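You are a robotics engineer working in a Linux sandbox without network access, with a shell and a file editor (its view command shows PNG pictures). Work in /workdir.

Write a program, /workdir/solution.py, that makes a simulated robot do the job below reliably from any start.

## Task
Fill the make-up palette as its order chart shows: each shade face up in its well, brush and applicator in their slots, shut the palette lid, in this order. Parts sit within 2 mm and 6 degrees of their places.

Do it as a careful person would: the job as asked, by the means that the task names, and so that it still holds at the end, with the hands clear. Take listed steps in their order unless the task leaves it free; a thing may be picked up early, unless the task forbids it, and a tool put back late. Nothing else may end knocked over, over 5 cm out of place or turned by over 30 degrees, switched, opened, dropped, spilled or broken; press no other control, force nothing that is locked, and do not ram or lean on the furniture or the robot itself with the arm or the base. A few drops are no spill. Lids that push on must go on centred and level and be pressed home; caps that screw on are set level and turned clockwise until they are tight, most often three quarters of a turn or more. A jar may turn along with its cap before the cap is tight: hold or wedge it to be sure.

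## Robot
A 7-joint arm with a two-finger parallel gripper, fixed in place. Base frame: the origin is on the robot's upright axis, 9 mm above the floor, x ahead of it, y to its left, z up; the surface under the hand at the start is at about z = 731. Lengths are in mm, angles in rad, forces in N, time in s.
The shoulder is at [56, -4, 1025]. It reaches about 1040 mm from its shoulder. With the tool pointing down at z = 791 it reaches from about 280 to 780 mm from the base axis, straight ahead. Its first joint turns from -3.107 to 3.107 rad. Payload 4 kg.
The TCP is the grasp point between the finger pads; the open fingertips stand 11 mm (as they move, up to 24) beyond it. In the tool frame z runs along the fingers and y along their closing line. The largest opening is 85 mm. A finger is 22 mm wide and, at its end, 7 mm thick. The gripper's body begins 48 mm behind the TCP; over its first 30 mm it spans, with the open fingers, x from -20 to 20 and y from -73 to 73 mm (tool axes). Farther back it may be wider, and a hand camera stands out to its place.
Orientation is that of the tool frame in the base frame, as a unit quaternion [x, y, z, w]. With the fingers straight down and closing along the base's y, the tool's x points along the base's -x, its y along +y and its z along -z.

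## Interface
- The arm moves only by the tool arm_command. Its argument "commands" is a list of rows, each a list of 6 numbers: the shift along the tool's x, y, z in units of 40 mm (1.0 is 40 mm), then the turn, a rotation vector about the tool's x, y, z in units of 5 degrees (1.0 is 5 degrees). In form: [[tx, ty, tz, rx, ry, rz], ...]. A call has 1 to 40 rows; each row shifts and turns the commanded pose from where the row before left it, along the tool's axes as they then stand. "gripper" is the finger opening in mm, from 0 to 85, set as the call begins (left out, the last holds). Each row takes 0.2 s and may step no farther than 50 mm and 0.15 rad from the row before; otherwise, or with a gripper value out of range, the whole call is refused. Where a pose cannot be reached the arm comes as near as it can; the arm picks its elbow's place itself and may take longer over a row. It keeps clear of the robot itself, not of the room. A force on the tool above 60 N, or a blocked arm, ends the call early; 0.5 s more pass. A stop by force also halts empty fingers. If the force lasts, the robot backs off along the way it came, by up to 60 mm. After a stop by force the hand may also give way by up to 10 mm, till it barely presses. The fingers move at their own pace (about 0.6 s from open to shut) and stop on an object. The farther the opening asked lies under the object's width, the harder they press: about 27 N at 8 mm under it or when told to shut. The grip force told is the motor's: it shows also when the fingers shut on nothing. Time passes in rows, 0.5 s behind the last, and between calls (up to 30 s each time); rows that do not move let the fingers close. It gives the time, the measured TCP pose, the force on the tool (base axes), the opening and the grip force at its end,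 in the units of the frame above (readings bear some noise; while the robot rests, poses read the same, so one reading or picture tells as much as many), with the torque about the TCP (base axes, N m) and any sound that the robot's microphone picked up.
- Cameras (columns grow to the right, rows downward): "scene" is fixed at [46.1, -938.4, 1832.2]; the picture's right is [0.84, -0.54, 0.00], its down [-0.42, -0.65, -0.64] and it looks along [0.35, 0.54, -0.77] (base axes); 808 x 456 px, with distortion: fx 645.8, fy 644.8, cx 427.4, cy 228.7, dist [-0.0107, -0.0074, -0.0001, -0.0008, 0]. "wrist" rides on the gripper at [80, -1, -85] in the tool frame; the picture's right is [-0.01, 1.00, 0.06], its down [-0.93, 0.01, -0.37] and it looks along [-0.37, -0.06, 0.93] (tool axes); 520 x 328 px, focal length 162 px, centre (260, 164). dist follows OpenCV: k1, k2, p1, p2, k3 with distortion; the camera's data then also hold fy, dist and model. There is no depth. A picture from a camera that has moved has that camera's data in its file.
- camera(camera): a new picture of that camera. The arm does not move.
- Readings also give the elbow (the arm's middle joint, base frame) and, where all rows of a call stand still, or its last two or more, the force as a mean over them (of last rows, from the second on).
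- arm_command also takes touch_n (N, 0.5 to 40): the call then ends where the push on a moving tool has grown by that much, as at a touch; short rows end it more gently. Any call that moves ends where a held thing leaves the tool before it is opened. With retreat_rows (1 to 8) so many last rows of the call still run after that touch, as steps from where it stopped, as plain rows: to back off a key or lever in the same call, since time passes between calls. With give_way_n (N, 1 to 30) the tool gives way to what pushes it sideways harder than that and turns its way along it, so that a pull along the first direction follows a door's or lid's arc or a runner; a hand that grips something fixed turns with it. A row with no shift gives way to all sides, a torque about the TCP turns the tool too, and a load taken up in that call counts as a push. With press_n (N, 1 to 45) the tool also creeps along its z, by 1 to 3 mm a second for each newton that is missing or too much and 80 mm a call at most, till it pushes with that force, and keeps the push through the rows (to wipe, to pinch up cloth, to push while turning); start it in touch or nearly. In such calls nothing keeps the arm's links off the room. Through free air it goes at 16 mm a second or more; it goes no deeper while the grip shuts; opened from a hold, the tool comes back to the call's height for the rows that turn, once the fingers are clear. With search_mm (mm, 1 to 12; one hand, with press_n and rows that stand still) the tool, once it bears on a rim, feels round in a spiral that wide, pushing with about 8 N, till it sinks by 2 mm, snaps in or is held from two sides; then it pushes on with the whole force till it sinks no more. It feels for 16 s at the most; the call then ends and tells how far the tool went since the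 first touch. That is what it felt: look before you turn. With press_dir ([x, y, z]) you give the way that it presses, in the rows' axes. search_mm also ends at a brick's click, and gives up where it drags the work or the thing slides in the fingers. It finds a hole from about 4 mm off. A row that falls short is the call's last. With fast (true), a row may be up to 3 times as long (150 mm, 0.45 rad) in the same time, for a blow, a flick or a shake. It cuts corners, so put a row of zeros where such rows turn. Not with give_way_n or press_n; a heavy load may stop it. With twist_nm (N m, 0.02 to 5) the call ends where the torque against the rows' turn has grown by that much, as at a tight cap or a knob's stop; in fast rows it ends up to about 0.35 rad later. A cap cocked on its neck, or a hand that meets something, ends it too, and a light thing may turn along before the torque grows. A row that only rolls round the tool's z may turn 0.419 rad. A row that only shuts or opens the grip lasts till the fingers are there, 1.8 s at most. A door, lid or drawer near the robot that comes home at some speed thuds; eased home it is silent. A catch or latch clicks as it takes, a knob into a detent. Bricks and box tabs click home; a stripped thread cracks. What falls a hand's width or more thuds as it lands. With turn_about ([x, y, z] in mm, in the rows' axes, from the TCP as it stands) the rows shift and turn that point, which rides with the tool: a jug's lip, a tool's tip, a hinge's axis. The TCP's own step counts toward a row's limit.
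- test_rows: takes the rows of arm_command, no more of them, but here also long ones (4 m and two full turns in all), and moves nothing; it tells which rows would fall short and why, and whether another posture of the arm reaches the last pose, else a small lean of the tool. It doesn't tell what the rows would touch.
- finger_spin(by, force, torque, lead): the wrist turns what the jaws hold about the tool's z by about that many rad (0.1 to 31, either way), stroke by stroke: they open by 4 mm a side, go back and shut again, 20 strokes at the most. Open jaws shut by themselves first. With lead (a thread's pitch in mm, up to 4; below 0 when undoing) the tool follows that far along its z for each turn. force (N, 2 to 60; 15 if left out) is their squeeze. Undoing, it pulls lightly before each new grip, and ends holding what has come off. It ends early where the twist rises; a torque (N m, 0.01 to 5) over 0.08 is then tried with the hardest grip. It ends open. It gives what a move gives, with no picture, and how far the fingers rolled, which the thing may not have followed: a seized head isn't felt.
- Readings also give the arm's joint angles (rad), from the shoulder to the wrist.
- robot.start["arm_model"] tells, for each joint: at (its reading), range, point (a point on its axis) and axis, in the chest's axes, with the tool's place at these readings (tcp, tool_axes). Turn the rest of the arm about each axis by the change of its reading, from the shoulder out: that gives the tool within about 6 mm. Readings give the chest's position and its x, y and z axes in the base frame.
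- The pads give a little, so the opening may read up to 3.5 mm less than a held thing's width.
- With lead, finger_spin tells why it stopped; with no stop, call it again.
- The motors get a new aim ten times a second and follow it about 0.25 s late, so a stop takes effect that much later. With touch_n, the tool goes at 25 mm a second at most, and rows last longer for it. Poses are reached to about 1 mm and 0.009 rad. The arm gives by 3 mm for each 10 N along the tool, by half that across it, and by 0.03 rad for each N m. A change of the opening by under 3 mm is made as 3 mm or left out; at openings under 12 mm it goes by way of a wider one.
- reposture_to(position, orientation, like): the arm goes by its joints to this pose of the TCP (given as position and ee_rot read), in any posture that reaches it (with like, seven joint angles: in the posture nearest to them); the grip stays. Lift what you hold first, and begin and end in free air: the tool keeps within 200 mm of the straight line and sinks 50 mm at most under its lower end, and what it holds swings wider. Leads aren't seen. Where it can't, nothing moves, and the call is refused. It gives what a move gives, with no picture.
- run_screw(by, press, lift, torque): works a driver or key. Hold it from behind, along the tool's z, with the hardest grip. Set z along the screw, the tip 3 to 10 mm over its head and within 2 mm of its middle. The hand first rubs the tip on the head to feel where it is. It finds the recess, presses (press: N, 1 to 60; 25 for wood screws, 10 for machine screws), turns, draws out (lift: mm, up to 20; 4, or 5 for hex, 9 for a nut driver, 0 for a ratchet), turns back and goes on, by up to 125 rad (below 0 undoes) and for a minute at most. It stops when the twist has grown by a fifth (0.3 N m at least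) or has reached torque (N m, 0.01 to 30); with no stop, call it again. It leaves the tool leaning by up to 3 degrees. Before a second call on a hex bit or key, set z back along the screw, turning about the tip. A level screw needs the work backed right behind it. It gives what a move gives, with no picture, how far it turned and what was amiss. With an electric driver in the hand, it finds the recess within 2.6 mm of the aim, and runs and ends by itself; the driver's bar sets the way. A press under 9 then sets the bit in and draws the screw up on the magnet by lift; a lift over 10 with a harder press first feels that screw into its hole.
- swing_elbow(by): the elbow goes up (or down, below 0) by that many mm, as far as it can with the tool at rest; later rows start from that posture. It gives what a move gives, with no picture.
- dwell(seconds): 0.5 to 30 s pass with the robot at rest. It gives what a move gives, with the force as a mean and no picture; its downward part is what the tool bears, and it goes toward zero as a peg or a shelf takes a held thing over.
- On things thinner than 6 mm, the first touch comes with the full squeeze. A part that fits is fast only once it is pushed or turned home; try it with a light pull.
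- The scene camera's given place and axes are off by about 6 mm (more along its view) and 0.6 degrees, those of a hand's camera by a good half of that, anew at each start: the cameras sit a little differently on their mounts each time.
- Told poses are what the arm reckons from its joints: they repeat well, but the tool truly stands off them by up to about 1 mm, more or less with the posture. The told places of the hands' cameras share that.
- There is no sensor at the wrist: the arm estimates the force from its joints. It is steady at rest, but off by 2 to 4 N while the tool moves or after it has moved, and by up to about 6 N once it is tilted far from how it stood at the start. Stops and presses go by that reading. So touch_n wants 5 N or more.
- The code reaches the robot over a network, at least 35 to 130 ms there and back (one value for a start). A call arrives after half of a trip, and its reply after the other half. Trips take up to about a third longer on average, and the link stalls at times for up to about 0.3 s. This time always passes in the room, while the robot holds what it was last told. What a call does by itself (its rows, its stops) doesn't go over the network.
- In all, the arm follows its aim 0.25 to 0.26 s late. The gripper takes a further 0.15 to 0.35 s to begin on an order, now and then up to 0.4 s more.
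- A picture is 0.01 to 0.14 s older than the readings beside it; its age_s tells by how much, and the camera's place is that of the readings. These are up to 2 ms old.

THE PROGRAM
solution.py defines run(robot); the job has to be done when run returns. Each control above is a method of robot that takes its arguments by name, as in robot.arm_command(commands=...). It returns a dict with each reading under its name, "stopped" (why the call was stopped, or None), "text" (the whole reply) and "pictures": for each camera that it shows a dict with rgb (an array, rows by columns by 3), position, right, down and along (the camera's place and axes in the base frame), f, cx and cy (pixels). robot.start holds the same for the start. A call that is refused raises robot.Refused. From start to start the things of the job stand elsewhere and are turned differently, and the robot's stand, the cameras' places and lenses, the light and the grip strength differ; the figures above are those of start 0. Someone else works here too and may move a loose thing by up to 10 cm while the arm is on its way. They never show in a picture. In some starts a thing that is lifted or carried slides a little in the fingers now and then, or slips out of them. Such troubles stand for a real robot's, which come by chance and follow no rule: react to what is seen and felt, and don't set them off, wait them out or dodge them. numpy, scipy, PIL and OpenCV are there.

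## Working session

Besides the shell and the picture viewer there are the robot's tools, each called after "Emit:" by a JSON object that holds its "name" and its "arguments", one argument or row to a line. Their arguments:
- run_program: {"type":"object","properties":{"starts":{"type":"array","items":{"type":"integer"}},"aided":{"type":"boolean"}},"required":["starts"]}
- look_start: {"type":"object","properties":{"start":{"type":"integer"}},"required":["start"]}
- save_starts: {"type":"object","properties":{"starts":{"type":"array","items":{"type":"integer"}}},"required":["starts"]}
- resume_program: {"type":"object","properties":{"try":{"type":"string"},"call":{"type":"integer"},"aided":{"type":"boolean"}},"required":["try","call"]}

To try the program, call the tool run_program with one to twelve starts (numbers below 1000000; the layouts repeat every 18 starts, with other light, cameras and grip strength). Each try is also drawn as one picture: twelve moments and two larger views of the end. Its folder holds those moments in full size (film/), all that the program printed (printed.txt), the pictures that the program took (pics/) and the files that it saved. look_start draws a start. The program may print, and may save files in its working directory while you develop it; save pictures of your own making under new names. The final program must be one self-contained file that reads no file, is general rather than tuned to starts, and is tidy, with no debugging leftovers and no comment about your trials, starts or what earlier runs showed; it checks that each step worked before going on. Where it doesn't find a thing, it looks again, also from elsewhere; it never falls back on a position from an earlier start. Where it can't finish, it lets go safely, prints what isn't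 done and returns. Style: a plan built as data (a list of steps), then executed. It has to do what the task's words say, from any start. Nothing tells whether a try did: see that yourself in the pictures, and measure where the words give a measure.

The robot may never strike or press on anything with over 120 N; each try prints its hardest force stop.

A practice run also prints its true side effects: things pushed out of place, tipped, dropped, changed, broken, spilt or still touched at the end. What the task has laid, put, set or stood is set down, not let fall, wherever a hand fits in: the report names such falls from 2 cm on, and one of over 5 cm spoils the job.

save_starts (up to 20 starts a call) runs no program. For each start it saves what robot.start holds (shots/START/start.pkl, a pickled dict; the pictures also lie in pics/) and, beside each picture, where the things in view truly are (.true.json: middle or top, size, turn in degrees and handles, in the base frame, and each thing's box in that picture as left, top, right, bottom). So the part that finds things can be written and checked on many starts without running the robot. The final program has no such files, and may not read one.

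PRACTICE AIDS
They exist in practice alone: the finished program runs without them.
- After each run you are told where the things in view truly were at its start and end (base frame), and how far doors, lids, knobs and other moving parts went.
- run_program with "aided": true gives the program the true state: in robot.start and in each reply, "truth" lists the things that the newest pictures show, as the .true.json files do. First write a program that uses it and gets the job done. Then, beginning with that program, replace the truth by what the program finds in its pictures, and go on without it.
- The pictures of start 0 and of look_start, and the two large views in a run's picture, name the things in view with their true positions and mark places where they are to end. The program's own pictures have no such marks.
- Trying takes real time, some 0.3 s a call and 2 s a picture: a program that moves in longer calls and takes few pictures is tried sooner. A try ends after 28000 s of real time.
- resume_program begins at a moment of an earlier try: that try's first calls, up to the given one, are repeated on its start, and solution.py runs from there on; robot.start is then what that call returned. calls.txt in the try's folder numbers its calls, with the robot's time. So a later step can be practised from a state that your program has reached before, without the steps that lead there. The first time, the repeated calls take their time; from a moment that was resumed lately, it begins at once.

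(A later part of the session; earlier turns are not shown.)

Emit:
{"name": "run_program", "arguments": {
  "starts": [720045,720046,720047,720048,720049,720050,720051,720052,720053]
}}

```text
start 720045: the program ran to its end; ended at 706 s after 521 calls; force stops 0; side effects: none; picture: runs/050_start720045/film.png
truly, at the start (base frame, mm): cream eyeshadow middle [444.0, 313.0, 738.0], turned -168.0 degrees; gold eyeshadow middle [479.0, 389.0, 738.0], turned -93.0 degrees; orange eyeshadow middle [837.0, 288.0, 738.0], turned 5.0 degrees; pink eyeshadow middle [757.0, -34.0, 738.0], turned 110.0 degrees; red eyeshadow middle [409.0, -68.0, 738.0], turned -150.0 degrees; purple eyeshadow middle [466.0, 208.0, 738.0], turned -2.0 degrees; teal eyeshadow middle [452.0, 121.0, 738.0], turned 144.0 degrees; brown eyeshadow middle [727.0, -333.0, 738.0], turned -155.0 degrees; black eyeshadow middle [594.0, -146.0, 738.0], turned 74.0 degrees; pink blusher middle [460.0, -9.0, 738.0], turned 27.0 degrees; brown bronzer middle [575.0, 297.0, 738.0], turned -29.0 degrees; eye brush middle [691.0, -154.0, 736.0], turned -53.0 degrees; sponge applicator middle [540.0, -169.0, 736.0], turned -89.0 degrees; palette lid middle [706.0, 44.0, 803.0], turned to 121.1 degrees (shut 0.0, open 125.0); green eyeshadow middle [624.0, 249.0, 738.0], turned -119.0 degrees; palette case middle [600.0, 48.0, 743.0], turned -92.0 degrees
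truly, at the end (base frame, mm): cream eyeshadow middle [639.0, 95.0, 749.0], turned 175.0 degrees; gold eyeshadow middle [638.0, 58.0, 749.0], turned -107.0 degrees; orange eyeshadow middle [636.0, 21.0, 749.0], turned -6.0 degrees; pink eyeshadow middle [602.0, 97.0, 749.0], turned 81.0 degrees; red eyeshadow middle [600.0, 59.0, 749.0], turned -151.0 degrees; purple eyeshadow middle [599.0, 22.0, 749.0], turned -19.0 degrees; teal eyeshadow middle [565.0, 98.0, 749.0], turned 142.0 degrees; brown eyeshadow middle [564.0, 61.0, 749.0], turned -101.0 degrees; black eyeshadow middle [562.0, 24.0, 749.0], turned 87.0 degrees; pink blusher middle [626.0, -22.0, 749.0], turned 88.0 degrees; brown bronzer middle [568.0, -20.0, 749.0], turned -92.0 degrees; eye brush middle [632.0, 128.0, 748.0], turned -92.0 degrees; sponge applicator middle [575.0, 131.0, 748.0], turned -92.0 degrees; palette lid middle [599.0, 47.0, 756.0], turned to -0.0 degrees (shut 0.0, open 125.0); palette case middle [600.0, 47.0, 743.0], turned -92.0 degrees; blue eyeshadow middle [521.0, -121.0, 738.0], turned -65.0 degrees
truly, parts that move: palette lid turns from 0 (shut) to 125 (open) degrees: 121.1 at the start, -0 to 125 on the way, -0 at the end
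The palette is filled and shut.

start 720046: the program ran to its end; ended at 628 s after 473 calls; force stops 0; side effects: none; picture: runs/050_start720046/film.png
truly, at the start (base frame, mm): cream eyeshadow middle [617.0, -345.0, 748.0], turned -109.0 degrees; gold eyeshadow middle [700.0, 155.0, 748.0], turned -12.0 degrees; orange eyeshadow middle [627.0, -223.0, 748.0], turned 82.0 degrees; pink eyeshadow middle [594.0, -406.0, 748.0], turned -140.0 degrees; red eyeshadow middle [713.0, 357.0, 748.0], turned 50.0 degrees; purple eyeshadow middle [405.0, 76.0, 748.0], turned -107.0 degrees; teal eyeshadow middle [787.0, 118.0, 748.0], turned 71.0 degrees; brown eyeshadow middle [429.0, -117.0, 748.0], turned -123.0 degrees; black eyeshadow middle [689.0, 238.0, 748.0], turned -79.0 degrees; pink blusher middle [532.0, -279.0, 748.0], turned -114.0 degrees; brown bronzer middle [443.0, 168.0, 748.0], turned -109.0 degrees; eye brush middle [448.0, -201.0, 747.0], turned -88.0 degrees; sponge applicator middle [684.0, -262.0, 747.0], turned -88.0 degrees; palette lid middle [675.0, -43.0, 811.0], turned to 125.0 degrees (shut 0.0, open 125.0); grey swab cup middle [479.0, -565.0, 765.0], turned -106.0 degrees; blue eyeshadow middle [551.0, -192.0, 748.0], turned -89.0 degrees
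truly, at the end (base frame, mm): cream eyeshadow middle [601.0, 6.0, 759.0], turned -95.0 degrees; gold eyeshadow middle [602.0, -32.0, 759.0], turned -11.0 degrees; orange eyeshadow middle [602.0, -69.0, 759.0], turned 97.0 degrees; pink eyeshadow middle [564.0, 6.0, 759.0], turned -96.0 degrees; red eyeshadow middle [564.0, -32.0, 759.0], turned 53.0 degrees; purple eyeshadow middle [564.0, -69.0, 759.0], turned -110.0 degrees; teal eyeshadow middle [526.0, 6.0, 759.0], turned 135.0 degrees; brown eyeshadow middle [526.0, -32.0, 759.0], turned -109.0 degrees; black eyeshadow middle [526.0, -70.0, 759.0], turned -95.0 degrees; pink blusher middle [594.0, -113.0, 759.0], turned -89.0 degrees; brown bronzer middle [535.0, -113.0, 759.0], turned -90.0 degrees; eye brush middle [593.0, 39.0, 758.0], turned -89.0 degrees; sponge applicator middle [534.0, 39.0, 758.0], turned -89.0 degrees; palette lid middle [563.0, -45.0, 766.0], turned to -0.0 degrees (shut 0.0, open 125.0); palette case middle [564.0, -45.0, 754.0], turned -90.0 degrees; blue eyeshadow middle [551.0, -192.0, 748.0], turned -89.0 degrees
truly, parts that move: palette lid turns from 0 (shut) to 125 (open) degrees: 125 at the start, -0 to 125 on the way, -0 at the end
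The palette is filled and shut.

start 720047: the program ran to its end; ended at 650 s after 491 calls; force stops 0; side effects: none; picture: runs/050_start720047/film.png
truly, at the start (base frame, mm): cream eyeshadow middle [345.0, -89.0, 746.0], turned -35.0 degrees; gold eyeshadow middle [433.0, -172.0, 746.0], turned 38.0 degrees; orange eyeshadow middle [423.0, -102.0, 746.0], turned -139.0 degrees; pink eyeshadow middle [445.0, 178.0, 746.0], turned -44.0 degrees; red eyeshadow middle [372.0, 277.0, 746.0], turned 22.0 degrees; purple eyeshadow middle [777.0, -197.0, 746.0], turned 33.0 degrees; teal eyeshadow middle [466.0, 110.0, 746.0], turned -2.0 degrees; brown eyeshadow middle [598.0, 388.0, 746.0], turned 143.0 degrees; black eyeshadow middle [591.0, 290.0, 746.0], turned 67.0 degrees; pink blusher middle [748.0, 175.0, 746.0], turned -65.0 degrees; brown bronzer middle [434.0, -40.0, 746.0], turned 37.0 degrees; eye brush middle [547.0, -215.0, 745.0], turned -70.0 degrees; sponge applicator middle [524.0, -164.0, 745.0], turned -63.0 degrees; palette lid middle [678.0, 45.0, 808.0], turned to 118.4 degrees (shut 0.0, open 125.0); grey swab cup middle [525.0, -442.0, 761.0], turned -58.0 degrees; blue eyeshadow middle [501.0, -102.0, 746.0], turned -83.0 degrees
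truly, at the end (base frame, mm): cream eyeshadow middle [618.0, 93.0, 756.0], turned -21.0 degrees; gold eyeshadow middle [618.0, 59.0, 756.0], turned 41.0 degrees; orange eyeshadow middle [617.0, 25.0, 756.0], turned -135.0 degrees; pink eyeshadow middle [584.0, 94.0, 756.0], turned -61.0 degrees; red eyeshadow middle [584.0, 60.0, 756.0], turned -4.0 degrees; purple eyeshadow middle [583.0, 26.0, 756.0], turned 34.0 degrees; teal eyeshadow middle [550.0, 95.0, 756.0], turned -4.0 degrees; brown eyeshadow middle [549.0, 61.0, 756.0], turned 127.0 degrees; black eyeshadow middle [549.0, 27.0, 756.0], turned 55.0 degrees; pink blusher middle [607.0, -15.0, 756.0], turned 88.0 degrees; brown bronzer middle [555.0, -13.0, 756.0], turned 88.0 degrees; eye brush middle [612.0, 123.0, 755.0], turned -92.0 degrees; sponge applicator middle [558.0, 124.0, 755.0], turned -92.0 degrees; palette lid middle [582.0, 48.0, 762.0], turned to -0.0 degrees (shut 0.0, open 125.0); palette case middle [583.0, 48.0, 751.0], turned -92.0 degrees; blue eyeshadow middle [501.0, -102.0, 746.0], turned -83.0 degrees
truly, parts that move: palette lid turns from 0 (shut) to 125 (open) degrees: 118.4 at the start, -0 to 122.5 on the way, -0 at the end
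The palette is filled and shut.

start 720048: the program ran to its end; ended at 771 s after 532 calls; force stops 0; side effects: none; picture: runs/050_start720048/film.png
truly, at the start (base frame, mm): cream eyeshadow middle [484.0, -52.0, 739.0], turned -40.0 degrees; gold eyeshadow middle [460.0, 381.0, 739.0], turned -96.0 degrees; orange eyeshadow middle [660.0, 394.0, 739.0], turned 79.0 degrees; pink eyeshadow middle [439.0, 318.0, 739.0], turned -121.0 degrees; red eyeshadow middle [405.0, 476.0, 739.0], turned -8.0 degrees; purple eyeshadow middle [386.0, -41.0, 739.0], turned -51.0 degrees; teal eyeshadow middle [549.0, 569.0, 739.0], turned -128.0 degrees; brown eyeshadow middle [335.0, -110.0, 739.0], turned 26.0 degrees; black eyeshadow middle [642.0, 331.0, 739.0], turned -94.0 degrees; pink blusher middle [775.0, 46.0, 739.0], turned -40.0 degrees; brown bronzer middle [695.0, 469.0, 739.0], turned -118.0 degrees; eye brush middle [606.0, 2.0, 738.0], turned -98.0 degrees; sponge applicator middle [574.0, -132.0, 747.0], turned -92.0 degrees; palette lid middle [651.0, 201.0, 800.0], turned to 125.0 degrees (shut 0.0, open 125.0); blue eyeshadow middle [512.0, 11.0, 739.0], turned -80.0 degrees; price ticket middle [628.0, -287.0, 761.0], turned -89.0 degrees
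truly, at the end (base frame, mm): cream eyeshadow middle [580.0, 249.0, 750.0], turned -39.0 degrees; gold eyeshadow middle [580.0, 212.0, 750.0], turned -118.0 degrees; orange eyeshadow middle [581.0, 177.0, 750.0], turned 65.0 degrees; pink eyeshadow middle [543.0, 248.0, 750.0], turned -119.0 degrees; red eyeshadow middle [544.0, 212.0, 750.0], turned -28.0 degrees; purple eyeshadow middle [544.0, 176.0, 750.0], turned -50.0 degrees; teal eyeshadow middle [507.0, 248.0, 750.0], turned -143.0 degrees; brown eyeshadow middle [508.0, 211.0, 750.0], turned 44.0 degrees; black eyeshadow middle [508.0, 175.0, 750.0], turned -4.0 degrees; pink blusher middle [573.0, 133.0, 750.0], turned -89.0 degrees; brown bronzer middle [517.0, 133.0, 750.0], turned -89.0 degrees; eye brush middle [571.0, 281.0, 749.0], turned -89.0 degrees; sponge applicator middle [515.0, 280.0, 749.0], turned -89.0 degrees; palette lid middle [543.0, 200.0, 756.0], turned to -0.0 degrees (shut 0.0, open 125.0); palette case middle [544.0, 200.0, 744.0], turned -89.0 degrees; blue eyeshadow middle [512.0, 11.0, 739.0], turned -80.0 degrees
truly, parts that move: palette lid turns from 0 (shut) to 125 (open) degrees: 125 at the start, -0 to 125 on the way, -0 at the end
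The palette is filled and shut.

start 720049: the program ran to its end; ended at 709 s after 546 calls; force stops 0; side effects: none; picture: runs/050_start720049/film.png
truly, at the start (base frame, mm): cream eyeshadow middle [496.0, 149.0, 737.0], turned 148.0 degrees; gold eyeshadow middle [588.0, 480.0, 737.0], turned 22.0 degrees; orange eyeshadow middle [801.0, -33.0, 737.0], turned 20.0 degrees; pink eyeshadow middle [729.0, -43.0, 737.0], turned -12.0 degrees; red eyeshadow middle [418.0, 250.0, 737.0], turned -38.0 degrees; purple eyeshadow middle [621.0, -28.0, 737.0], turned -59.0 degrees; teal eyeshadow middle [728.0, 430.0, 737.0], turned 125.0 degrees; brown eyeshadow middle [502.0, 225.0, 737.0], turned 72.0 degrees; black eyeshadow middle [598.0, 368.0, 737.0], turned 171.0 degrees; pink blusher middle [405.0, 81.0, 737.0], turned 66.0 degrees; brown bronzer middle [608.0, 534.0, 737.0], turned -111.0 degrees; eye brush middle [656.0, -107.0, 743.0], turned -49.0 degrees; sponge applicator middle [636.0, -196.0, 736.0], turned -81.0 degrees; palette lid middle [697.0, 174.0, 803.0], turned to 112.2 degrees (shut 0.0, open 125.0); grey swab cup middle [566.0, -351.0, 753.0], turned -138.0 degrees; price ticket middle [713.0, -308.0, 762.0], turned -86.0 degrees
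truly, at the end (base frame, mm): cream eyeshadow middle [637.0, 217.0, 747.0], turned 137.0 degrees; gold eyeshadow middle [640.0, 182.0, 747.0], turned -4.0 degrees; orange eyeshadow middle [642.0, 148.0, 747.0], turned 24.0 degrees; pink eyeshadow middle [603.0, 215.0, 747.0], turned -8.0 degrees; red eyeshadow middle [605.0, 180.0, 747.0], turned -59.0 degrees; purple eyeshadow middle [608.0, 146.0, 747.0], turned -58.0 degrees; teal eyeshadow middle [569.0, 212.0, 747.0], turned 136.0 degrees; brown eyeshadow middle [571.0, 178.0, 747.0], turned 53.0 degrees; black eyeshadow middle [573.0, 143.0, 747.0], turned 159.0 degrees; pink blusher middle [637.0, 107.0, 747.0], turned 94.0 degrees; brown bronzer middle [584.0, 103.0, 747.0], turned -86.0 degrees; eye brush middle [627.0, 247.0, 746.0], turned -85.0 degrees; sponge applicator middle [573.0, 243.0, 746.0], turned -86.0 degrees; palette lid middle [605.0, 168.0, 754.0], turned to -0.0 degrees (shut 0.0, open 125.0); palette case middle [606.0, 168.0, 742.0], turned -86.0 degrees; blue eyeshadow middle [530.0, 10.0, 737.0], turned -139.0 degrees
truly, parts that move: palette lid turns from 0 (shut) to 125 (open) degrees: 112.2 at the start, -0 to 113.7 on the way, -0 at the end
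Setback in step 'fill the front oblong well': the fingers did not close on the part
The palette is filled and shut.

start 720050: the program ran to its end; ended at 841 s after 597 calls; force stops 0; side effects: none; picture: runs/050_start720050/film.png
truly, at the start (base frame, mm): cream eyeshadow middle [838.0, -216.0, 749.0], turned -26.0 degrees; gold eyeshadow middle [722.0, -110.0, 749.0], turned -167.0 degrees; orange eyeshadow middle [721.0, 121.0, 749.0], turned -116.0 degrees; pink eyeshadow middle [686.0, 291.0, 749.0], turned 35.0 degrees; red eyeshadow middle [506.0, 240.0, 749.0], turned 67.0 degrees; purple eyeshadow middle [562.0, -166.0, 749.0], turned 113.0 degrees; teal eyeshadow middle [456.0, -60.0, 749.0], turned 3.0 degrees; brown eyeshadow middle [489.0, 319.0, 749.0], turned -111.0 degrees; black eyeshadow middle [655.0, -141.0, 749.0], turned -53.0 degrees; pink blusher middle [684.0, 395.0, 749.0], turned -173.0 degrees; brown bronzer middle [578.0, 378.0, 749.0], turned 117.0 degrees; eye brush middle [647.0, -182.0, 748.0], turned -87.0 degrees; sponge applicator middle [735.0, -214.0, 748.0], turned -101.0 degrees; palette lid middle [685.0, 57.0, 813.0], turned to 119.6 degrees (shut 0.0, open 125.0); blue eyeshadow middle [510.0, -90.0, 749.0], turned -69.0 degrees; palette case middle [585.0, 48.0, 755.0], turned -85.0 degrees
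truly, at the end (base frame, mm): cream eyeshadow middle [615.0, 99.0, 760.0], turned 11.0 degrees; gold eyeshadow middle [619.0, 64.0, 760.0], turned 138.0 degrees; orange eyeshadow middle [622.0, 28.0, 760.0], turned -160.0 degrees; pink eyeshadow middle [580.0, 96.0, 760.0], turned 26.0 degrees; red eyeshadow middle [583.0, 60.0, 760.0], turned 56.0 degrees; purple eyeshadow middle [587.0, 25.0, 760.0], turned 119.0 degrees; teal eyeshadow middle [544.0, 93.0, 760.0], turned 8.0 degrees; brown eyeshadow middle [548.0, 57.0, 760.0], turned -121.0 degrees; black eyeshadow middle [551.0, 22.0, 760.0], turned -48.0 degrees; pink blusher middle [618.0, -13.0, 760.0], turned -85.0 degrees; brown bronzer middle [563.0, -19.0, 760.0], turned 95.0 degrees; eye brush middle [605.0, 129.0, 759.0], turned -85.0 degrees; sponge applicator middle [549.0, 125.0, 759.0], turned -85.0 degrees; palette lid middle [583.0, 48.0, 767.0], turned to -0.0 degrees (shut 0.0, open 125.0); palette case middle [584.0, 48.0, 755.0], turned -85.0 degrees; blue eyeshadow middle [510.0, -90.0, 749.0], turned -69.0 degrees
truly, parts that move: palette lid turns from 0 (shut) to 125 (open) degrees: 119.6 at the start, -0 to 125 on the way, -0 at the end
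Setback in step 'fill the front centre round well': the fingers did not close on the part
The palette is filled and shut.

start 720051: the program ran to its end; ended at 722 s after 516 calls; force stops 0; side effects: none; picture: runs/050_start720051/film.png
truly, at the start (base frame, mm): cream eyeshadow middle [601.0, 479.0, 737.0], turned -9.0 degrees; gold eyeshadow middle [635.0, 4.0, 737.0], turned 142.0 degrees; orange eyeshadow middle [615.0, 360.0, 737.0], turned 25.0 degrees; pink eyeshadow middle [553.0, -116.0, 737.0], turned -160.0 degrees; red eyeshadow middle [456.0, 183.0, 737.0], turned -15.0 degrees; purple eyeshadow middle [469.0, 332.0, 737.0], turned -65.0 degrees; teal eyeshadow middle [491.0, 485.0, 737.0], turned -134.0 degrees; brown eyeshadow middle [480.0, 94.0, 737.0], turned 86.0 degrees; black eyeshadow middle [563.0, 401.0, 737.0], turned 106.0 degrees; pink blusher middle [516.0, 587.0, 737.0], turned -23.0 degrees; brown bronzer middle [736.0, -91.0, 737.0], turned -101.0 degrees; eye brush middle [605.0, -91.0, 736.0], turned -87.0 degrees; sponge applicator middle [747.0, -208.0, 736.0], turned -86.0 degrees; palette lid middle [711.0, 164.0, 801.0], turned to 118.4 degrees (shut 0.0, open 125.0); blue eyeshadow middle [517.0, 11.0, 737.0], turned -71.0 degrees; palette case middle [613.0, 161.0, 743.0], turned -88.0 degrees
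truly, at the end (base frame, mm): cream eyeshadow middle [645.0, 208.0, 748.0], turned 9.0 degrees; gold eyeshadow middle [646.0, 173.0, 748.0], turned 137.0 degrees; orange eyeshadow middle [648.0, 138.0, 748.0], turned 8.0 degrees; pink eyeshadow middle [610.0, 207.0, 748.0], turned -158.0 degrees; red eyeshadow middle [611.0, 172.0, 748.0], turned -31.0 degrees; purple eyeshadow middle [612.0, 137.0, 748.0], turned -88.0 degrees; teal eyeshadow middle [575.0, 206.0, 748.0], turned -153.0 degrees; brown eyeshadow middle [577.0, 171.0, 748.0], turned 79.0 degrees; black eyeshadow middle [578.0, 136.0, 748.0], turned 84.0 degrees; pink blusher middle [641.0, 97.0, 748.0], turned -88.0 degrees; brown bronzer middle [586.0, 94.0, 748.0], turned -88.0 degrees; eye brush middle [636.0, 239.0, 747.0], turned -88.0 degrees; sponge applicator middle [581.0, 237.0, 747.0], turned -88.0 degrees; palette lid middle [611.0, 160.0, 754.0], turned to -0.0 degrees (shut 0.0, open 125.0); palette case middle [612.0, 160.0, 743.0], turned -88.0 degrees; blue eyeshadow middle [517.0, 11.0, 737.0], turned -71.0 degrees
truly, parts that move: palette lid turns from 0 (shut) to 125 (open) degrees: 118.4 at the start, -0 to 121.6 on the way, -0 at the end
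The palette is filled and shut.

start 720052: the program ran to its end; ended at 855 s after 642 calls; force stops 0; side effects: none; picture: runs/050_start720052/film.png
truly, at the start (base frame, mm): cream eyeshadow middle [532.0, -228.0, 751.0], turned 127.0 degrees; gold eyeshadow middle [524.0, 364.0, 751.0], turned -122.0 degrees; orange eyeshadow middle [420.0, 207.0, 751.0], turned 36.0 degrees; pink eyeshadow middle [717.0, 9.0, 751.0], turned -70.0 degrees; red eyeshadow middle [394.0, -262.0, 751.0], turned -149.0 degrees; purple eyeshadow middle [346.0, 213.0, 751.0], turned -24.0 degrees; teal eyeshadow middle [406.0, 119.0, 751.0], turned 5.0 degrees; brown eyeshadow middle [659.0, 288.0, 751.0], turned -42.0 degrees; black eyeshadow middle [453.0, -87.0, 751.0], turned -157.0 degrees; pink blusher middle [423.0, 7.0, 751.0], turned -156.0 degrees; brown bronzer middle [672.0, -135.0, 751.0], turned 26.0 degrees; eye brush middle [697.0, -216.0, 750.0], turned -125.0 degrees; sponge applicator middle [650.0, -266.0, 750.0], turned -74.0 degrees; palette lid middle [676.0, 99.0, 816.0], turned to 120.2 degrees (shut 0.0, open 125.0); palette case middle [573.0, 91.0, 757.0], turned -86.0 degrees; green eyeshadow middle [677.0, 336.0, 751.0], turned -41.0 degrees
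truly, at the end (base frame, mm): cream eyeshadow middle [605.0, 142.0, 762.0], turned 145.0 degrees; gold eyeshadow middle [608.0, 106.0, 762.0], turned -142.0 degrees; orange eyeshadow middle [611.0, 69.0, 762.0], turned 19.0 degrees; pink eyeshadow middle [569.0, 139.0, 762.0], turned -123.0 degrees; red eyeshadow middle [572.0, 103.0, 762.0], turned -126.0 degrees; purple eyeshadow middle [574.0, 67.0, 762.0], turned -44.0 degrees; teal eyeshadow middle [533.0, 137.0, 762.0], turned 3.0 degrees; brown eyeshadow middle [535.0, 100.0, 762.0], turned -54.0 degrees; black eyeshadow middle [538.0, 64.0, 762.0], turned -148.0 degrees; pink blusher middle [605.0, 26.0, 762.0], turned -86.0 degrees; brown bronzer middle [549.0, 22.0, 762.0], turned 94.0 degrees; eye brush middle [595.0, 173.0, 761.0], turned -86.0 degrees; sponge applicator middle [538.0, 170.0, 761.0], turned 94.0 degrees; palette lid middle [572.0, 91.0, 769.0], turned to -0.0 degrees (shut 0.0, open 125.0); palette case middle [573.0, 91.0, 757.0], turned -86.0 degrees; blue eyeshadow middle [589.0, -75.0, 751.0], turned -30.0 degrees
truly, parts that move: palette lid turns from 0 (shut) to 125 (open) degrees: 120.2 at the start, -0 to 125 on the way, -0 at the end
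Setback in step 'fill the hinge-side tool slot': the fingers did not close on the part
Setback in step 'fill the front tool slot': stopped in row 18: the held thing left the tool; the commanded pose is now the measured one
The palette is filled and shut.

start 720053: the program ran to its end; ended at 810 s after 563 calls; force stops 0; side effects: none; picture: runs/050_start720053/film.png
truly, at the start (base frame, mm): cream eyeshadow middle [719.0, 170.0, 746.0], turned 172.0 degrees; gold eyeshadow middle [679.0, -490.0, 746.0], turned -36.0 degrees; orange eyeshadow middle [672.0, 245.0, 746.0], turned 81.0 degrees; pink eyeshadow middle [472.0, -61.0, 746.0], turned 70.0 degrees; red eyeshadow middle [752.0, -190.0, 746.0], turned -175.0 degrees; purple eyeshadow middle [641.0, 37.0, 746.0], turned -7.0 degrees; teal eyeshadow middle [526.0, 42.0, 746.0], turned -160.0 degrees; brown eyeshadow middle [485.0, -153.0, 746.0], turned -122.0 degrees; black eyeshadow middle [665.0, -361.0, 746.0], turned 75.0 degrees; pink blusher middle [828.0, 53.0, 746.0], turned 13.0 degrees; brown bronzer middle [438.0, 121.0, 746.0], turned -118.0 degrees; eye brush middle [712.0, -417.0, 745.0], turned -69.0 degrees; sponge applicator middle [607.0, -353.0, 745.0], turned -68.0 degrees; palette lid middle [698.0, -139.0, 808.0], turned to 113.3 degrees (shut 0.0, open 125.0); blue eyeshadow middle [606.0, -276.0, 746.0], turned -75.0 degrees
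truly, at the end (base frame, mm): cream eyeshadow middle [649.0, -89.0, 755.0], turned 166.0 degrees; gold eyeshadow middle [646.0, -122.0, 755.0], turned -36.0 degrees; orange eyeshadow middle [643.0, -154.0, 755.0], turned 64.0 degrees; pink eyeshadow middle [617.0, -86.0, 755.0], turned 65.0 degrees; red eyeshadow middle [614.0, -119.0, 755.0], turned -134.0 degrees; purple eyeshadow middle [611.0, -151.0, 755.0], turned -5.0 degrees; teal eyeshadow middle [584.0, -84.0, 755.0], turned -165.0 degrees; brown eyeshadow middle [581.0, -116.0, 755.0], turned -120.0 degrees; black eyeshadow middle [579.0, -148.0, 755.0], turned 85.0 degrees; pink blusher middle [632.0, -192.0, 755.0], turned 85.0 degrees; brown bronzer middle [582.0, -187.0, 755.0], turned -95.0 degrees; eye brush middle [644.0, -60.0, 755.0], turned -95.0 degrees; sponge applicator middle [594.0, -56.0, 755.0], turned -95.0 degrees; palette lid middle [612.0, -130.0, 762.0], turned to -0.0 degrees (shut 0.0, open 125.0); palette case middle [613.0, -130.0, 751.0], turned -95.0 degrees; blue eyeshadow middle [606.0, -276.0, 746.0], turned -75.0 degrees
truly, parts that move: palette lid turns from 0 (shut) to 125 (open) degrees: 113.3 at the start, -0 to 116.4 on the way, -0 at the end
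The palette is filled and shut.
```

```bash
cd /workdir && md5sum solution.py dev/final_v5.py && ls runs | tail -12 && ls runs/050_start720052 runs/050_start720052/pics | head -150 && cat runs/050_start720052/printed.txt
```

```text
02087488442b5ef17408df117248e263  solution.py
02087488442b5ef17408df117248e263  dev/final_v5.py
049_start9006
049_start9007
049_start9008
050_start720045
050_start720046
050_start720047
050_start720048
050_start720049
050_start720050
050_start720051
050_start720052
050_start720053
runs/050_start720052:
calls.txt
film
film.png
pics
printed.txt
solution.py

runs/050_start720052/pics:
000_scene.json
000_scene.png
000_wrist.json
000_wrist.png
004_wrist.json
004_wrist.png
006_wrist.json
006_wrist.png
009_wrist.json
009_wrist.png
011_wrist.json
011_wrist.png
014_wrist.json
014_wrist.png
016_wrist.json
016_wrist.png
018_wrist.json
018_wrist.png
021_wrist.json
021_wrist.png
023_wrist.json
023_wrist.png
026_wrist.json
026_wrist.png
028_wrist.json
028_wrist.png
030_wrist.json
030_wrist.png
033_wrist.json
033_wrist.png
035_wrist.json
035_wrist.png
044_wrist.json
044_wrist.png
058_wrist.json
058_wrist.png
062_wrist.json
062_wrist.png
066_wrist.json
066_wrist.png
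071_wrist.json
071_wrist.png
073_wrist.json
073_wrist.png
079_wrist.json
079_wrist.png
093_wrist.json
093_wrist.png
096_wrist.json
096_wrist.png
101_wrist.json
101_wrist.png
105_wrist.json
105_wrist.png
108_wrist.json
108_wrist.png
113_wrist.json
113_wrist.png
128_wrist.json
128_wrist.png
134_wrist.json
134_wrist.png
138_wrist.json
138_wrist.png
142_wrist.json
142_wrist.png
144_wrist.json
144_wrist.png
149_wrist.json
149_wrist.png
154_wrist.json
154_wrist.png
156_wrist.json
156_wrist.png
163_wrist.json
163_wrist.png
165_wrist.json
165_wrist.png
168_wrist.json
168_wrist.png
183_wrist.json
183_wrist.png
186_wrist.json
186_wrist.png
190_wrist.json
190_wrist.png
192_wrist.json
192_wrist.png
199_wrist.json
199_wrist.png
201_wrist.json
201_wrist.png
204_wrist.json
204_wrist.png
217_wrist.json
217_wrist.png
221_wrist.json
221_wrist.png
224_wrist.json
224_wrist.png
228_wrist.json
228_wrist.png
230_wrist.json
230_wrist.png
235_wrist.json
235_wrist.png
247_wrist.json
247_wrist.png
251_wrist.json
251_wrist.png
254_wrist.json
254_wrist.png
258_wrist.json
258_wrist.png
260_wrist.json
260_wrist.png
266_wrist.json
266_wrist.png
279_wrist.json
279_wrist.png
282_wrist.json
282_wrist.png
285_wrist.json
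285_wrist.png
289_wrist.json
289_wrist.png
291_wrist.json
291_wrist.png
295_wrist.json
295_wrist.png
308_wrist.json
308_wrist.png
311_wrist.json
311_wrist.png
315_wrist.json
315_wrist.png
319_wrist.json
319_wrist.png
321_wrist.json
321_wrist.png
325_wrist.json
Setback in step 'fill the hinge-side tool slot': the fingers did not close on the part
Setback in step 'fill the front tool slot': stopped in row 18: the held thing left the tool; the commanded pose is now the measured one
The palette is filled and shut.
```

```bash
cd /workdir && wc -l solution.py && sed -n 1,420p solution.py
```

```text
1859 solution.py
"""Fill a make-up palette as its order chart shows, then shut its lid.

The hand camera surveys the table, is calibrated on the palette and reads the chart. The order
becomes a list of steps, and each step checks its own outcome. Lengths are in mm, angles in rad.
A pose is [x, y, z, yaw, tilt, roll]; with all angles zero the fingers point down and the camera
is on the robot's side of the hand.
"""
import itertools
from contextlib import suppress
from dataclasses import dataclass, field, replace
from functools import cached_property, lru_cache

import cv2
import numpy as np
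from scipy import ndimage
from scipy.optimize import least_squares
from scipy.spatial import Delaunay, cKDTree
from scipy.spatial.transform import Rotation

DEG = np.pi / 180
UP = np.array([0.0, 0.0, 1.0])
FINGERS_DOWN = np.diag([-1.0, 1.0, -1.0])
SEEN_BOXES = 10                         # so many boxes of the hand can show in its camera
ARM_GIVE = 0.3                          # along the tool, for each newton
TABLE_GUESS = 740.0                     # only for the first look; the height is then measured
BARE = np.array([62.5, 0.0, 0.0])       # Lab colour of the table in a balanced picture

# The product's proportions at scale 1; its real scale is measured. In the palette's own axes the
# first runs from the front edge to the hinge, the second to the left.
CASE_HALF = (60.0, 95.0)
CASE_TOP = 15.0
HINGE = 61.5
JIG_RIM = 16.0
LID_LENGTH, LID_THICKNESS, LID_STOP = 122.0, 8.0, 125 * DEG
CLASP = (125.5, 5.0)                    # out from the hinge, and over the lid's inner side
WELL_DEPTH, WELL_PLAY = 4.6, 0.6
PART_SIZE = {"round": (28.0, 28.0, 8.0), "oblong": (46.0, 34.0, 8.0), "tool": (48.0, 10.0, 6.0)}
PAN_RIM, FACE_DROP = 1.0, 0.5
HANDLE_MIDDLE, HANDLE_END, TIP_MIDDLE = (-7.0, 0.0, 0.0), 10.0, (18.5, 0.0, 0.0)
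CHART_HALF_WIDTH, CHART_TOP = 125.0, 100.0
WELLS = ([("oblong", a, -63.5) for a in (27.0, -27.0)]
         + [("round", a, b) for b in (47.0, -23.0, 12.0) for a in (35.0, 0.0, -35.0)]
         + [("tool", a, 77.3) for a in (27.0, -27.0)])


class Trouble(Exception):
    """A step did not work out."""


# ------------------------------------------------------------------------------------ geometry

def wrap(angle, period=2 * np.pi):
    return (angle + period / 2) % period - period / 2


def heading(yaw):
    return np.array([np.cos(yaw), np.sin(yaw), 0.0])


def turned(points, yaw):
    """Points turned about the upright axis."""
    c, s = np.cos(yaw), np.sin(yaw)
    return np.asarray(points, float) @ np.array([[c, s, 0], [-s, c, 0], [0, 0, 1]])


def at_height(point, z):
    return np.array([point[0], point[1], z], float)


def pose(point, yaw=0.0, tilt=0.0, roll=0.0):
    return np.array([point[0], point[1], point[2], yaw, tilt, roll], float)


def shifted(p, shift):
    return np.r_[p[:3] + shift, p[3:]]


def tool_axes(p):
    """The tool's axes, as columns, for one pose or many."""
    angles = np.asarray(p)[..., 3:] * [1, -1, 1]
    return Rotation.from_euler("ZYX", angles).as_matrix() @ FINGERS_DOWN


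def line_through(poses, step, turn):
    """Poses on the straight lines through the given ones, at most `step` and `turn` apart."""
    path = [np.array(poses[:1])]
    for a, b in zip(poses[:-1], poses[1:]):
        count = max(np.linalg.norm(b[:3] - a[:3]) / step, np.abs(b[3:] - a[3:]).sum() / turn)
        path.append(np.linspace(a, b, int(np.ceil(count)) + 1)[1:])
    return np.vstack(path)


def box_gap(points, low, high):
    """Distance of points from a box; below zero inside it."""
    beyond = np.maximum(np.subtract(low, points), np.subtract(points, high))
    return np.linalg.norm(beyond.clip(0), axis=-1) + beyond.max(-1).clip(max=0)


def circle_outline(radius, count=32):
    """Points and outward normals of a level circle."""
    normals = np.array([heading(a) for a in np.arange(count) * 2 * np.pi / count])
    return radius * normals, normals


def box_outline(half_length, half_width, corner=2.0, spacing=2.5):
    """Points and outward normals of a level rectangle, without its corners."""
    points, normals = [], []
    for side in range(4):
        out, half = (half_length, half_width) if side % 2 == 0 else (half_width, half_length)
        normal, along = heading(side * np.pi / 2), heading((side + 1) * np.pi / 2)
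        count = max(3, int(2 * (half - corner) / spacing) + 1)
        for t in np.linspace(corner - half, half - corner, count):
            points.append(out * normal + t * along)
            normals.append(normal)
    return np.array(points), np.array(normals)


def part_outline(kind, grow=0.0):
    length, width, _ = PART_SIZE[kind]
    if kind == "round":
        return circle_outline(width / 2 + grow)
    return box_outline(length / 2 + grow, width / 2 + grow)


def disc(radius):
    size = 2 * int(round(radius)) + 1
    return cv2.getStructuringElement(cv2.MORPH_ELLIPSE, (size, size))


class Grid:
    """A level raster in the base frame: rows along x, columns along y."""

    def __init__(self, low, high, cell):
        self.low, self.cell = np.array(low[:2], float), cell
        xs, ys = (np.arange(low[i], high[i], cell) for i in (0, 1))
        self.xy = np.stack(np.meshgrid(xs, ys, indexing="ij"), -1)
        self.shape = self.xy.shape[:2]

    def points(self, z):
        return np.dstack([self.xy, np.full(self.shape, z)])

    def index(self, points):
        ij = np.rint((points[..., :2] - self.low) / self.cell).astype(int)
        return np.clip(ij[..., 0], 0, self.shape[0] - 1), np.clip(ij[..., 1], 0, self.shape[1] - 1)


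# ---------------------------------------------------------------------------------------- hand

def fingertip(opening):
    """How far the fingertips stand beyond the TCP."""
    return float(np.interp(opening, [0, 12, 30, 45, 60, 72, 85],
                           [23.8, 23.9, 23.2, 21.3, 18.5, 15.4, 10.8]))


def behind_tips(tips, opening):
    """The pose that puts the fingertips at the given one."""
    return shifted(tips, -fingertip(opening) * tool_axes(tips)[:, 2])


def hand_boxes(opening):
    """The hand as boxes (low corner, high corner) in the tool frame, from the fingers back."""
    tip, gap = fingertip(opening), opening / 2
    finger = [(11, 7, tip - 19, tip), (11, 13, tip - 38, tip - 19),
              (14, 22, tip - 46, tip - 36), (20, 31, tip - 68, tip - 43)]
    boxes = []
    for half, thick, back, front in finger:
        boxes.append(((-half, gap, back), (half, gap + thick, front)))
        boxes.append(((-half, -gap - thick, back), (half, -gap, front)))
    knuckle = max(64.0, gap + 31)
    return boxes + [((-20, -knuckle, -95), (20, knuckle, -50)),
                    ((-38, -38, -140), (38, 38, -80)),
                    ((-58, -20, -130), (-38, 20, -78)),
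                    ((62, -20, -120), (105, 20, -73)),
                    ((38, -48, -170), (82, 48, -120)),
                    ((-42, -42, -300), (42, 42, -140))]


@lru_cache(maxsize=None)
def hand_points(opening, laden):
    """Points on the hand's surface, and on that of the largest part if it is `laden`."""
    tip = fingertip(opening)
    load = [((-28, -opening / 2, tip - 5), (28, opening / 2, tip + 6))] if laden else []
    points = []
    for low, high in hand_boxes(opening) + load:
        ticks = [np.linspace(a, b, int((b - a) / 14) + 2) for a, b in zip(low, high)]
        box = np.array(list(itertools.product(*ticks)))
        points.append(box[np.any((box == low) | (box == high), axis=1)])
    return np.vstack(points)


# -------------------------------------------------------------------------------------- vision

@dataclass
class Lens:
    """What is learnt about the hand camera: the error of its mount (a shift and a turn in its
    own axes) and the tint that it gives the bare table."""
    mount: np.ndarray = field(default_factory=lambda: np.zeros(6))
    tint: np.ndarray = field(default_factory=lambda: np.zeros(3))


class View:
    """A picture of the hand camera, with the pose and the opening at which it was taken."""

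    def __init__(self, picture, tool, opening, lens):
        self.rgb = np.asarray(picture["rgb"], np.float32)
        self.told_place = np.array(picture["position"], float)
        self.told_axes = np.array([picture[k] for k in ("right", "down", "along")], float).T
        self.focal = picture["f"]
        self.centre = np.array([picture["cx"], picture["cy"]]) - 0.5
        self.tool, self.opening, self.lens = tool, opening, lens
        self.masks = {}

    def camera(self, mount=None):
        mount = self.lens.mount if mount is None else mount
        return (self.told_place + self.told_axes @ mount[:3],
                self.told_axes @ cv2.Rodrigues(mount[3:])[0])

    @property
    def place(self):
        return self.camera()[0]

    def project(self, points, mount=None):
        place, axes = self.camera(mount)
        local = (points - place) @ axes
        return self.centre + self.focal * local[..., :2] / np.maximum(local[..., 2:], 1e-2)

    def on_level(self, pixels, z):
        """The points at height `z` that these pixels show."""
        place, axes = self.camera()
        rays = (pixels - self.centre) / self.focal @ axes[:, :2].T + axes[:, 2]
        return place + rays * (z - place[2]) / np.minimum(rays[..., 2:], -1e-3)

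    def open_pixels(self, margin):
        """1 where the hand, grown by `margin`, does not cover the picture."""
        if margin not in self.masks:
            mask = np.zeros(self.rgb.shape[:2], np.float32)
            mask[1:-1, 1:-1] = 1
            axes = tool_axes(self.tool)
            for low, high in hand_boxes(self.opening)[:SEEN_BOXES]:
                limits = zip(np.subtract(low, margin), np.add(high, margin))
                corners = np.array(list(itertools.product(*limits))) @ axes.T + self.tool[:3]
                pixels = np.clip(self.project(corners), -4000, 4000)
                cv2.fillConvexPoly(mask, cv2.convexHull(np.rint(pixels).astype(np.int32)), 0)
            self.masks[margin] = mask
        return self.masks[margin]

    def sees(self, points, margin=4.0):
        return sample(self.open_pixels(margin), self.project(points)) > 0.99

    def colours(self, points):
        return sample(self.lab, self.project(points))

    @cached_property
    def coarse(self):
        """Logarithms of the colours at a quarter of the size, and where they may show the table."""
        logs = np.log(cv2.blur(self.rgb, (5, 5))[2::4, 2::4] + 2)
        rows, columns = np.indices(logs.shape[:2]) * 4 + 2
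        spots = self.on_level(np.dstack([columns, rows]), TABLE_GUESS)
        span = np.linalg.norm(spots[..., :2], axis=-1)
        return logs, (span > 280) & (span < 1000) & (self.open_pixels(4.0)[2::4, 2::4] > 0)

    @cached_property
    def lab(self):
        """Lab colours as they would be in even light on a neutral grey table."""
        logs, usable = self.coarse
        plain = usable & (np.linalg.norm(tints(logs) - self.lens.tint, axis=-1) < 0.06)
        level = np.percentile(logs[plain if plain.sum() > 50 else usable].mean(1), 60)
        table = np.float32(self.lens.tint + np.full(logs.shape, level))
        for sigma in (20, 10, 5):
            excess = logs - table
            plain = np.float32(usable & (np.linalg.norm(tints(excess), axis=-1) < 0.04)
                               & (np.abs(excess.mean(-1)) < 0.25))
            table += (cv2.GaussianBlur(excess * plain[..., None], (0, 0), sigma)
                      / (cv2.GaussianBlur(plain, (0, 0), sigma)[..., None] + 0.05))
        table = np.exp(cv2.resize(table, self.rgb.shape[1::-1]))
        return cv2.cvtColor(np.clip(0.6 * self.rgb / table, 0, 1), cv2.COLOR_RGB2Lab)


def tints(logs):
    return logs - logs.mean(-1, keepdims=True)


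def table_tint(views):
    """The commonest tint among the brighter pixels."""
    logs = np.vstack([view.coarse[0][view.coarse[1]] for view in views])
    spread = tints(logs[logs.sum(1) > np.percentile(logs.sum(1), 30)])
    tint = np.median(spread, axis=0)
    for _ in range(4):
        distance = np.linalg.norm(spread - tint, axis=1)
        tint = spread[distance <= np.percentile(distance, 60)].mean(0)
    return tint


def sample(image, pixels):
    """The image's values at any array of pixels; zero outside the image."""
    flat = np.clip(np.float32(pixels).reshape(-1, 2), -9, 9999)
    rows = np.resize(flat, (len(flat) // 256 + 1, 256, 2))
    values = cv2.remap(image, rows, None, cv2.INTER_LINEAR).reshape(-1, *image.shape[2:])
    return values[:len(flat)].reshape(pixels.shape[:-1] + image.shape[2:])


def find_edges(view, image, points, normals, span, least, margin=1.5):
    """Look along each outline normal, `span` pixels each way, for the steepest rise of `image`.
    Gives the indices of the points that have one, its pixels and the normals in the picture."""
    pixels = view.project(points)
    along = view.project(points + 0.3 * np.cross(UP, normals)) - pixels
    across = along[:, ::-1] * [1, -1]
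    across /= np.maximum(np.linalg.norm(across, axis=1, keepdims=True), 1e-9)
    across *= np.sign(np.sum(across * (view.project(points + 0.3 * normals) - pixels), 1))[:, None]
    steps = np.arange(-span - 1.5, span + 1.51, 0.25)
    lines = pixels[:, None] + steps[:, None] * across[:, None]
    seen = sample(view.open_pixels(margin), lines).min(1) > 0.99
    slope = 4 * ndimage.gaussian_filter1d(sample(image, lines), 2.2, axis=1, order=1)[:, 5:-5]
    best = slope.argmax(1)
    found = np.flatnonzero(seen & (best > 0) & (best < slope.shape[1] - 1) & (slope.max(1) > least))
    before, peak, after = (slope[found, best[found] + k] for k in (-1, 0, 1))
    offset = steps[5 + best[found]] + 0.125 * (before - after) / (before - 2 * peak + after - 1e-9)
    return found, pixels[found] + offset[:, None] * across[found], across[found]


def mosaic(views, points):
    """The colours that most views show at these points, and how many views show them."""
    seen = np.array([view.sees(points) for view in views])
    layers = np.sort(np.where(seen[..., None], [view.colours(points) for view in views], np.inf), 0)
    count = seen.sum(0)
    middle = [np.take_along_axis(layers, k[None, ..., None], 0)[0]
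              for k in (np.maximum(count - 1, 0) // 2, count // 2)]
    return np.float32(np.where(count[..., None] > 0, sum(middle) / 2, BARE)), count


# ------------------------------------------------------------------------------------- palette

@dataclass
class Palette:
    centre: np.ndarray      # middle of the case's top face
    yaw: float              # direction from the front edge to the hinge
    scale: float

    @property
    def table(self):
        return self.centre[2] - CASE_TOP * self.scale

    def point(self, local):
        return self.centre + self.scale * turned(local, self.yaw)

    def local(self, points):
        return turned(points - self.centre, -self.yaw) / self.scale

    def size(self, kind):
        return self.scale * np.array(PART_SIZE[kind])

    def seat(self, well):
        """The middle of the top face of the part that sits in this well."""
        kind, a, b = WELLS[well]
        return self.point([a, b, PART_SIZE[kind][2] - WELL_DEPTH])

    def part_top(self, kind, point):
        """How high the top of a part is that lies flat at this place."""
        if self.case_gap(point) > 0:
            return self.table + self.size(kind)[2]
        seats = np.array([self.seat(i) for i, well in enumerate(WELLS) if well[0] == kind])
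        if np.linalg.norm((seats - point)[:, :2], axis=1).min() < 4:
            return seats[0, 2]
        return self.centre[2] + self.size(kind)[2]

    def case_gap(self, points):
        return self.scale * box_gap(self.local(points)[..., :2], np.negative(CASE_HALF), CASE_HALF)

    def jig_gap(self, points):
        half = np.add(CASE_HALF, JIG_RIM)
        return self.scale * box_gap(self.local(points)[..., :2], -half, half)

    def hinge_gap(self, points):
        ends = (HINGE, -CASE_HALF[1]), (HINGE, CASE_HALF[1])
        return self.scale * box_gap(self.local(points)[..., :2], *ends)

    def on_lid(self, angle, out, side=0.0, over=0.0):
        """The point `out` from the hinge and `over` the inner side of the lid at `angle`."""
        c, s = np.cos(angle), np.sin(angle)
        return self.point(np.stack(np.broadcast_arrays(
            HINGE - out * c + over * s, side, out * s + over * c), -1))


def spot_palette(views):
    """Rough place of the palette: a pink plate in a dark frame. Gives it with a score up to 2."""
    grid = Grid((250, -650), (950, 650), 4.0)
    lab, _ = mosaic(views, grid.points(TABLE_GUESS + CASE_TOP))
    dark = np.clip((56 - lab[..., 0]) / 10, 0, 1) * (lab[..., 0] > 20) * (lab[..., 1] < 4)
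    pink = np.clip(lab[..., 1] / 5, 0, 1) * (lab[..., 1] < 20) * (lab[..., 2] < 14)
    offsets = Grid((-160, -160), (161, 161), grid.cell).points(0.0)
    best = (-np.inf, None)
    for yaw, scale in itertools.product(np.arange(-90, 90, 3) * DEG, (0.92, 1.0, 1.08)):
        beyond = (np.abs(turned(offsets, -yaw)[..., :2]) / scale - CASE_HALF).max(-1)
        inside, frame, around = (((beyond > a) & (beyond <= b)).astype(np.float32)
                                 for a, b in ((-99, 0), (2, 12), (20, 32)))
        inside, frame, around = (m / m.sum() for m in (inside, frame, around))
        score = (cv2.filter2D(pink.astype(np.float32), -1, inside - frame)
                 + cv2.filter2D(dark.astype(np.float32), -1, frame - around))
        spot = np.unravel_index(score.argmax(), score.shape)
        if score[spot] > best[0]:
            centre = at_height(grid.xy[spot], TABLE_GUESS + CASE_TOP)
            facing = yaw if heading(yaw) @ centre > 0 else wrap(yaw + np.pi)
            best = (score[spot], Palette(centre, facing, scale))
    return best[1], best[0]


def palette_edges(view, palette, empty, span, margin):
    """Edges of the case and of its empty wells: their points in the palette, pixels and normals."""
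    light = np.log(view.lab[..., 0] + 10)
    points, normals = box_outline(*CASE_HALF, corner=8.0, spacing=3.0)
    far = np.sum((palette.local(view.place) - points) * normals, 1) < 0
    outlines = [(points[far], normals[far], -light - 0.02 * view.lab[..., 1], 0.04)]
    if len(empty):
        rims = [part_outline(WELLS[i][0], WELL_PLAY) for i in empty]
        outlines.append((np.vstack([p + [*WELLS[i][1:], 0] for i, (p, _) in zip(empty, rims)]),
                         np.vstack([n for _, n in rims]), light, 0.02))
    edges = []
    for points, normals, image, least in outlines:
        found, pixels, across = find_edges(view, image, palette.point(points),
                                           turned(normals, palette.yaw), span, least, margin)
```

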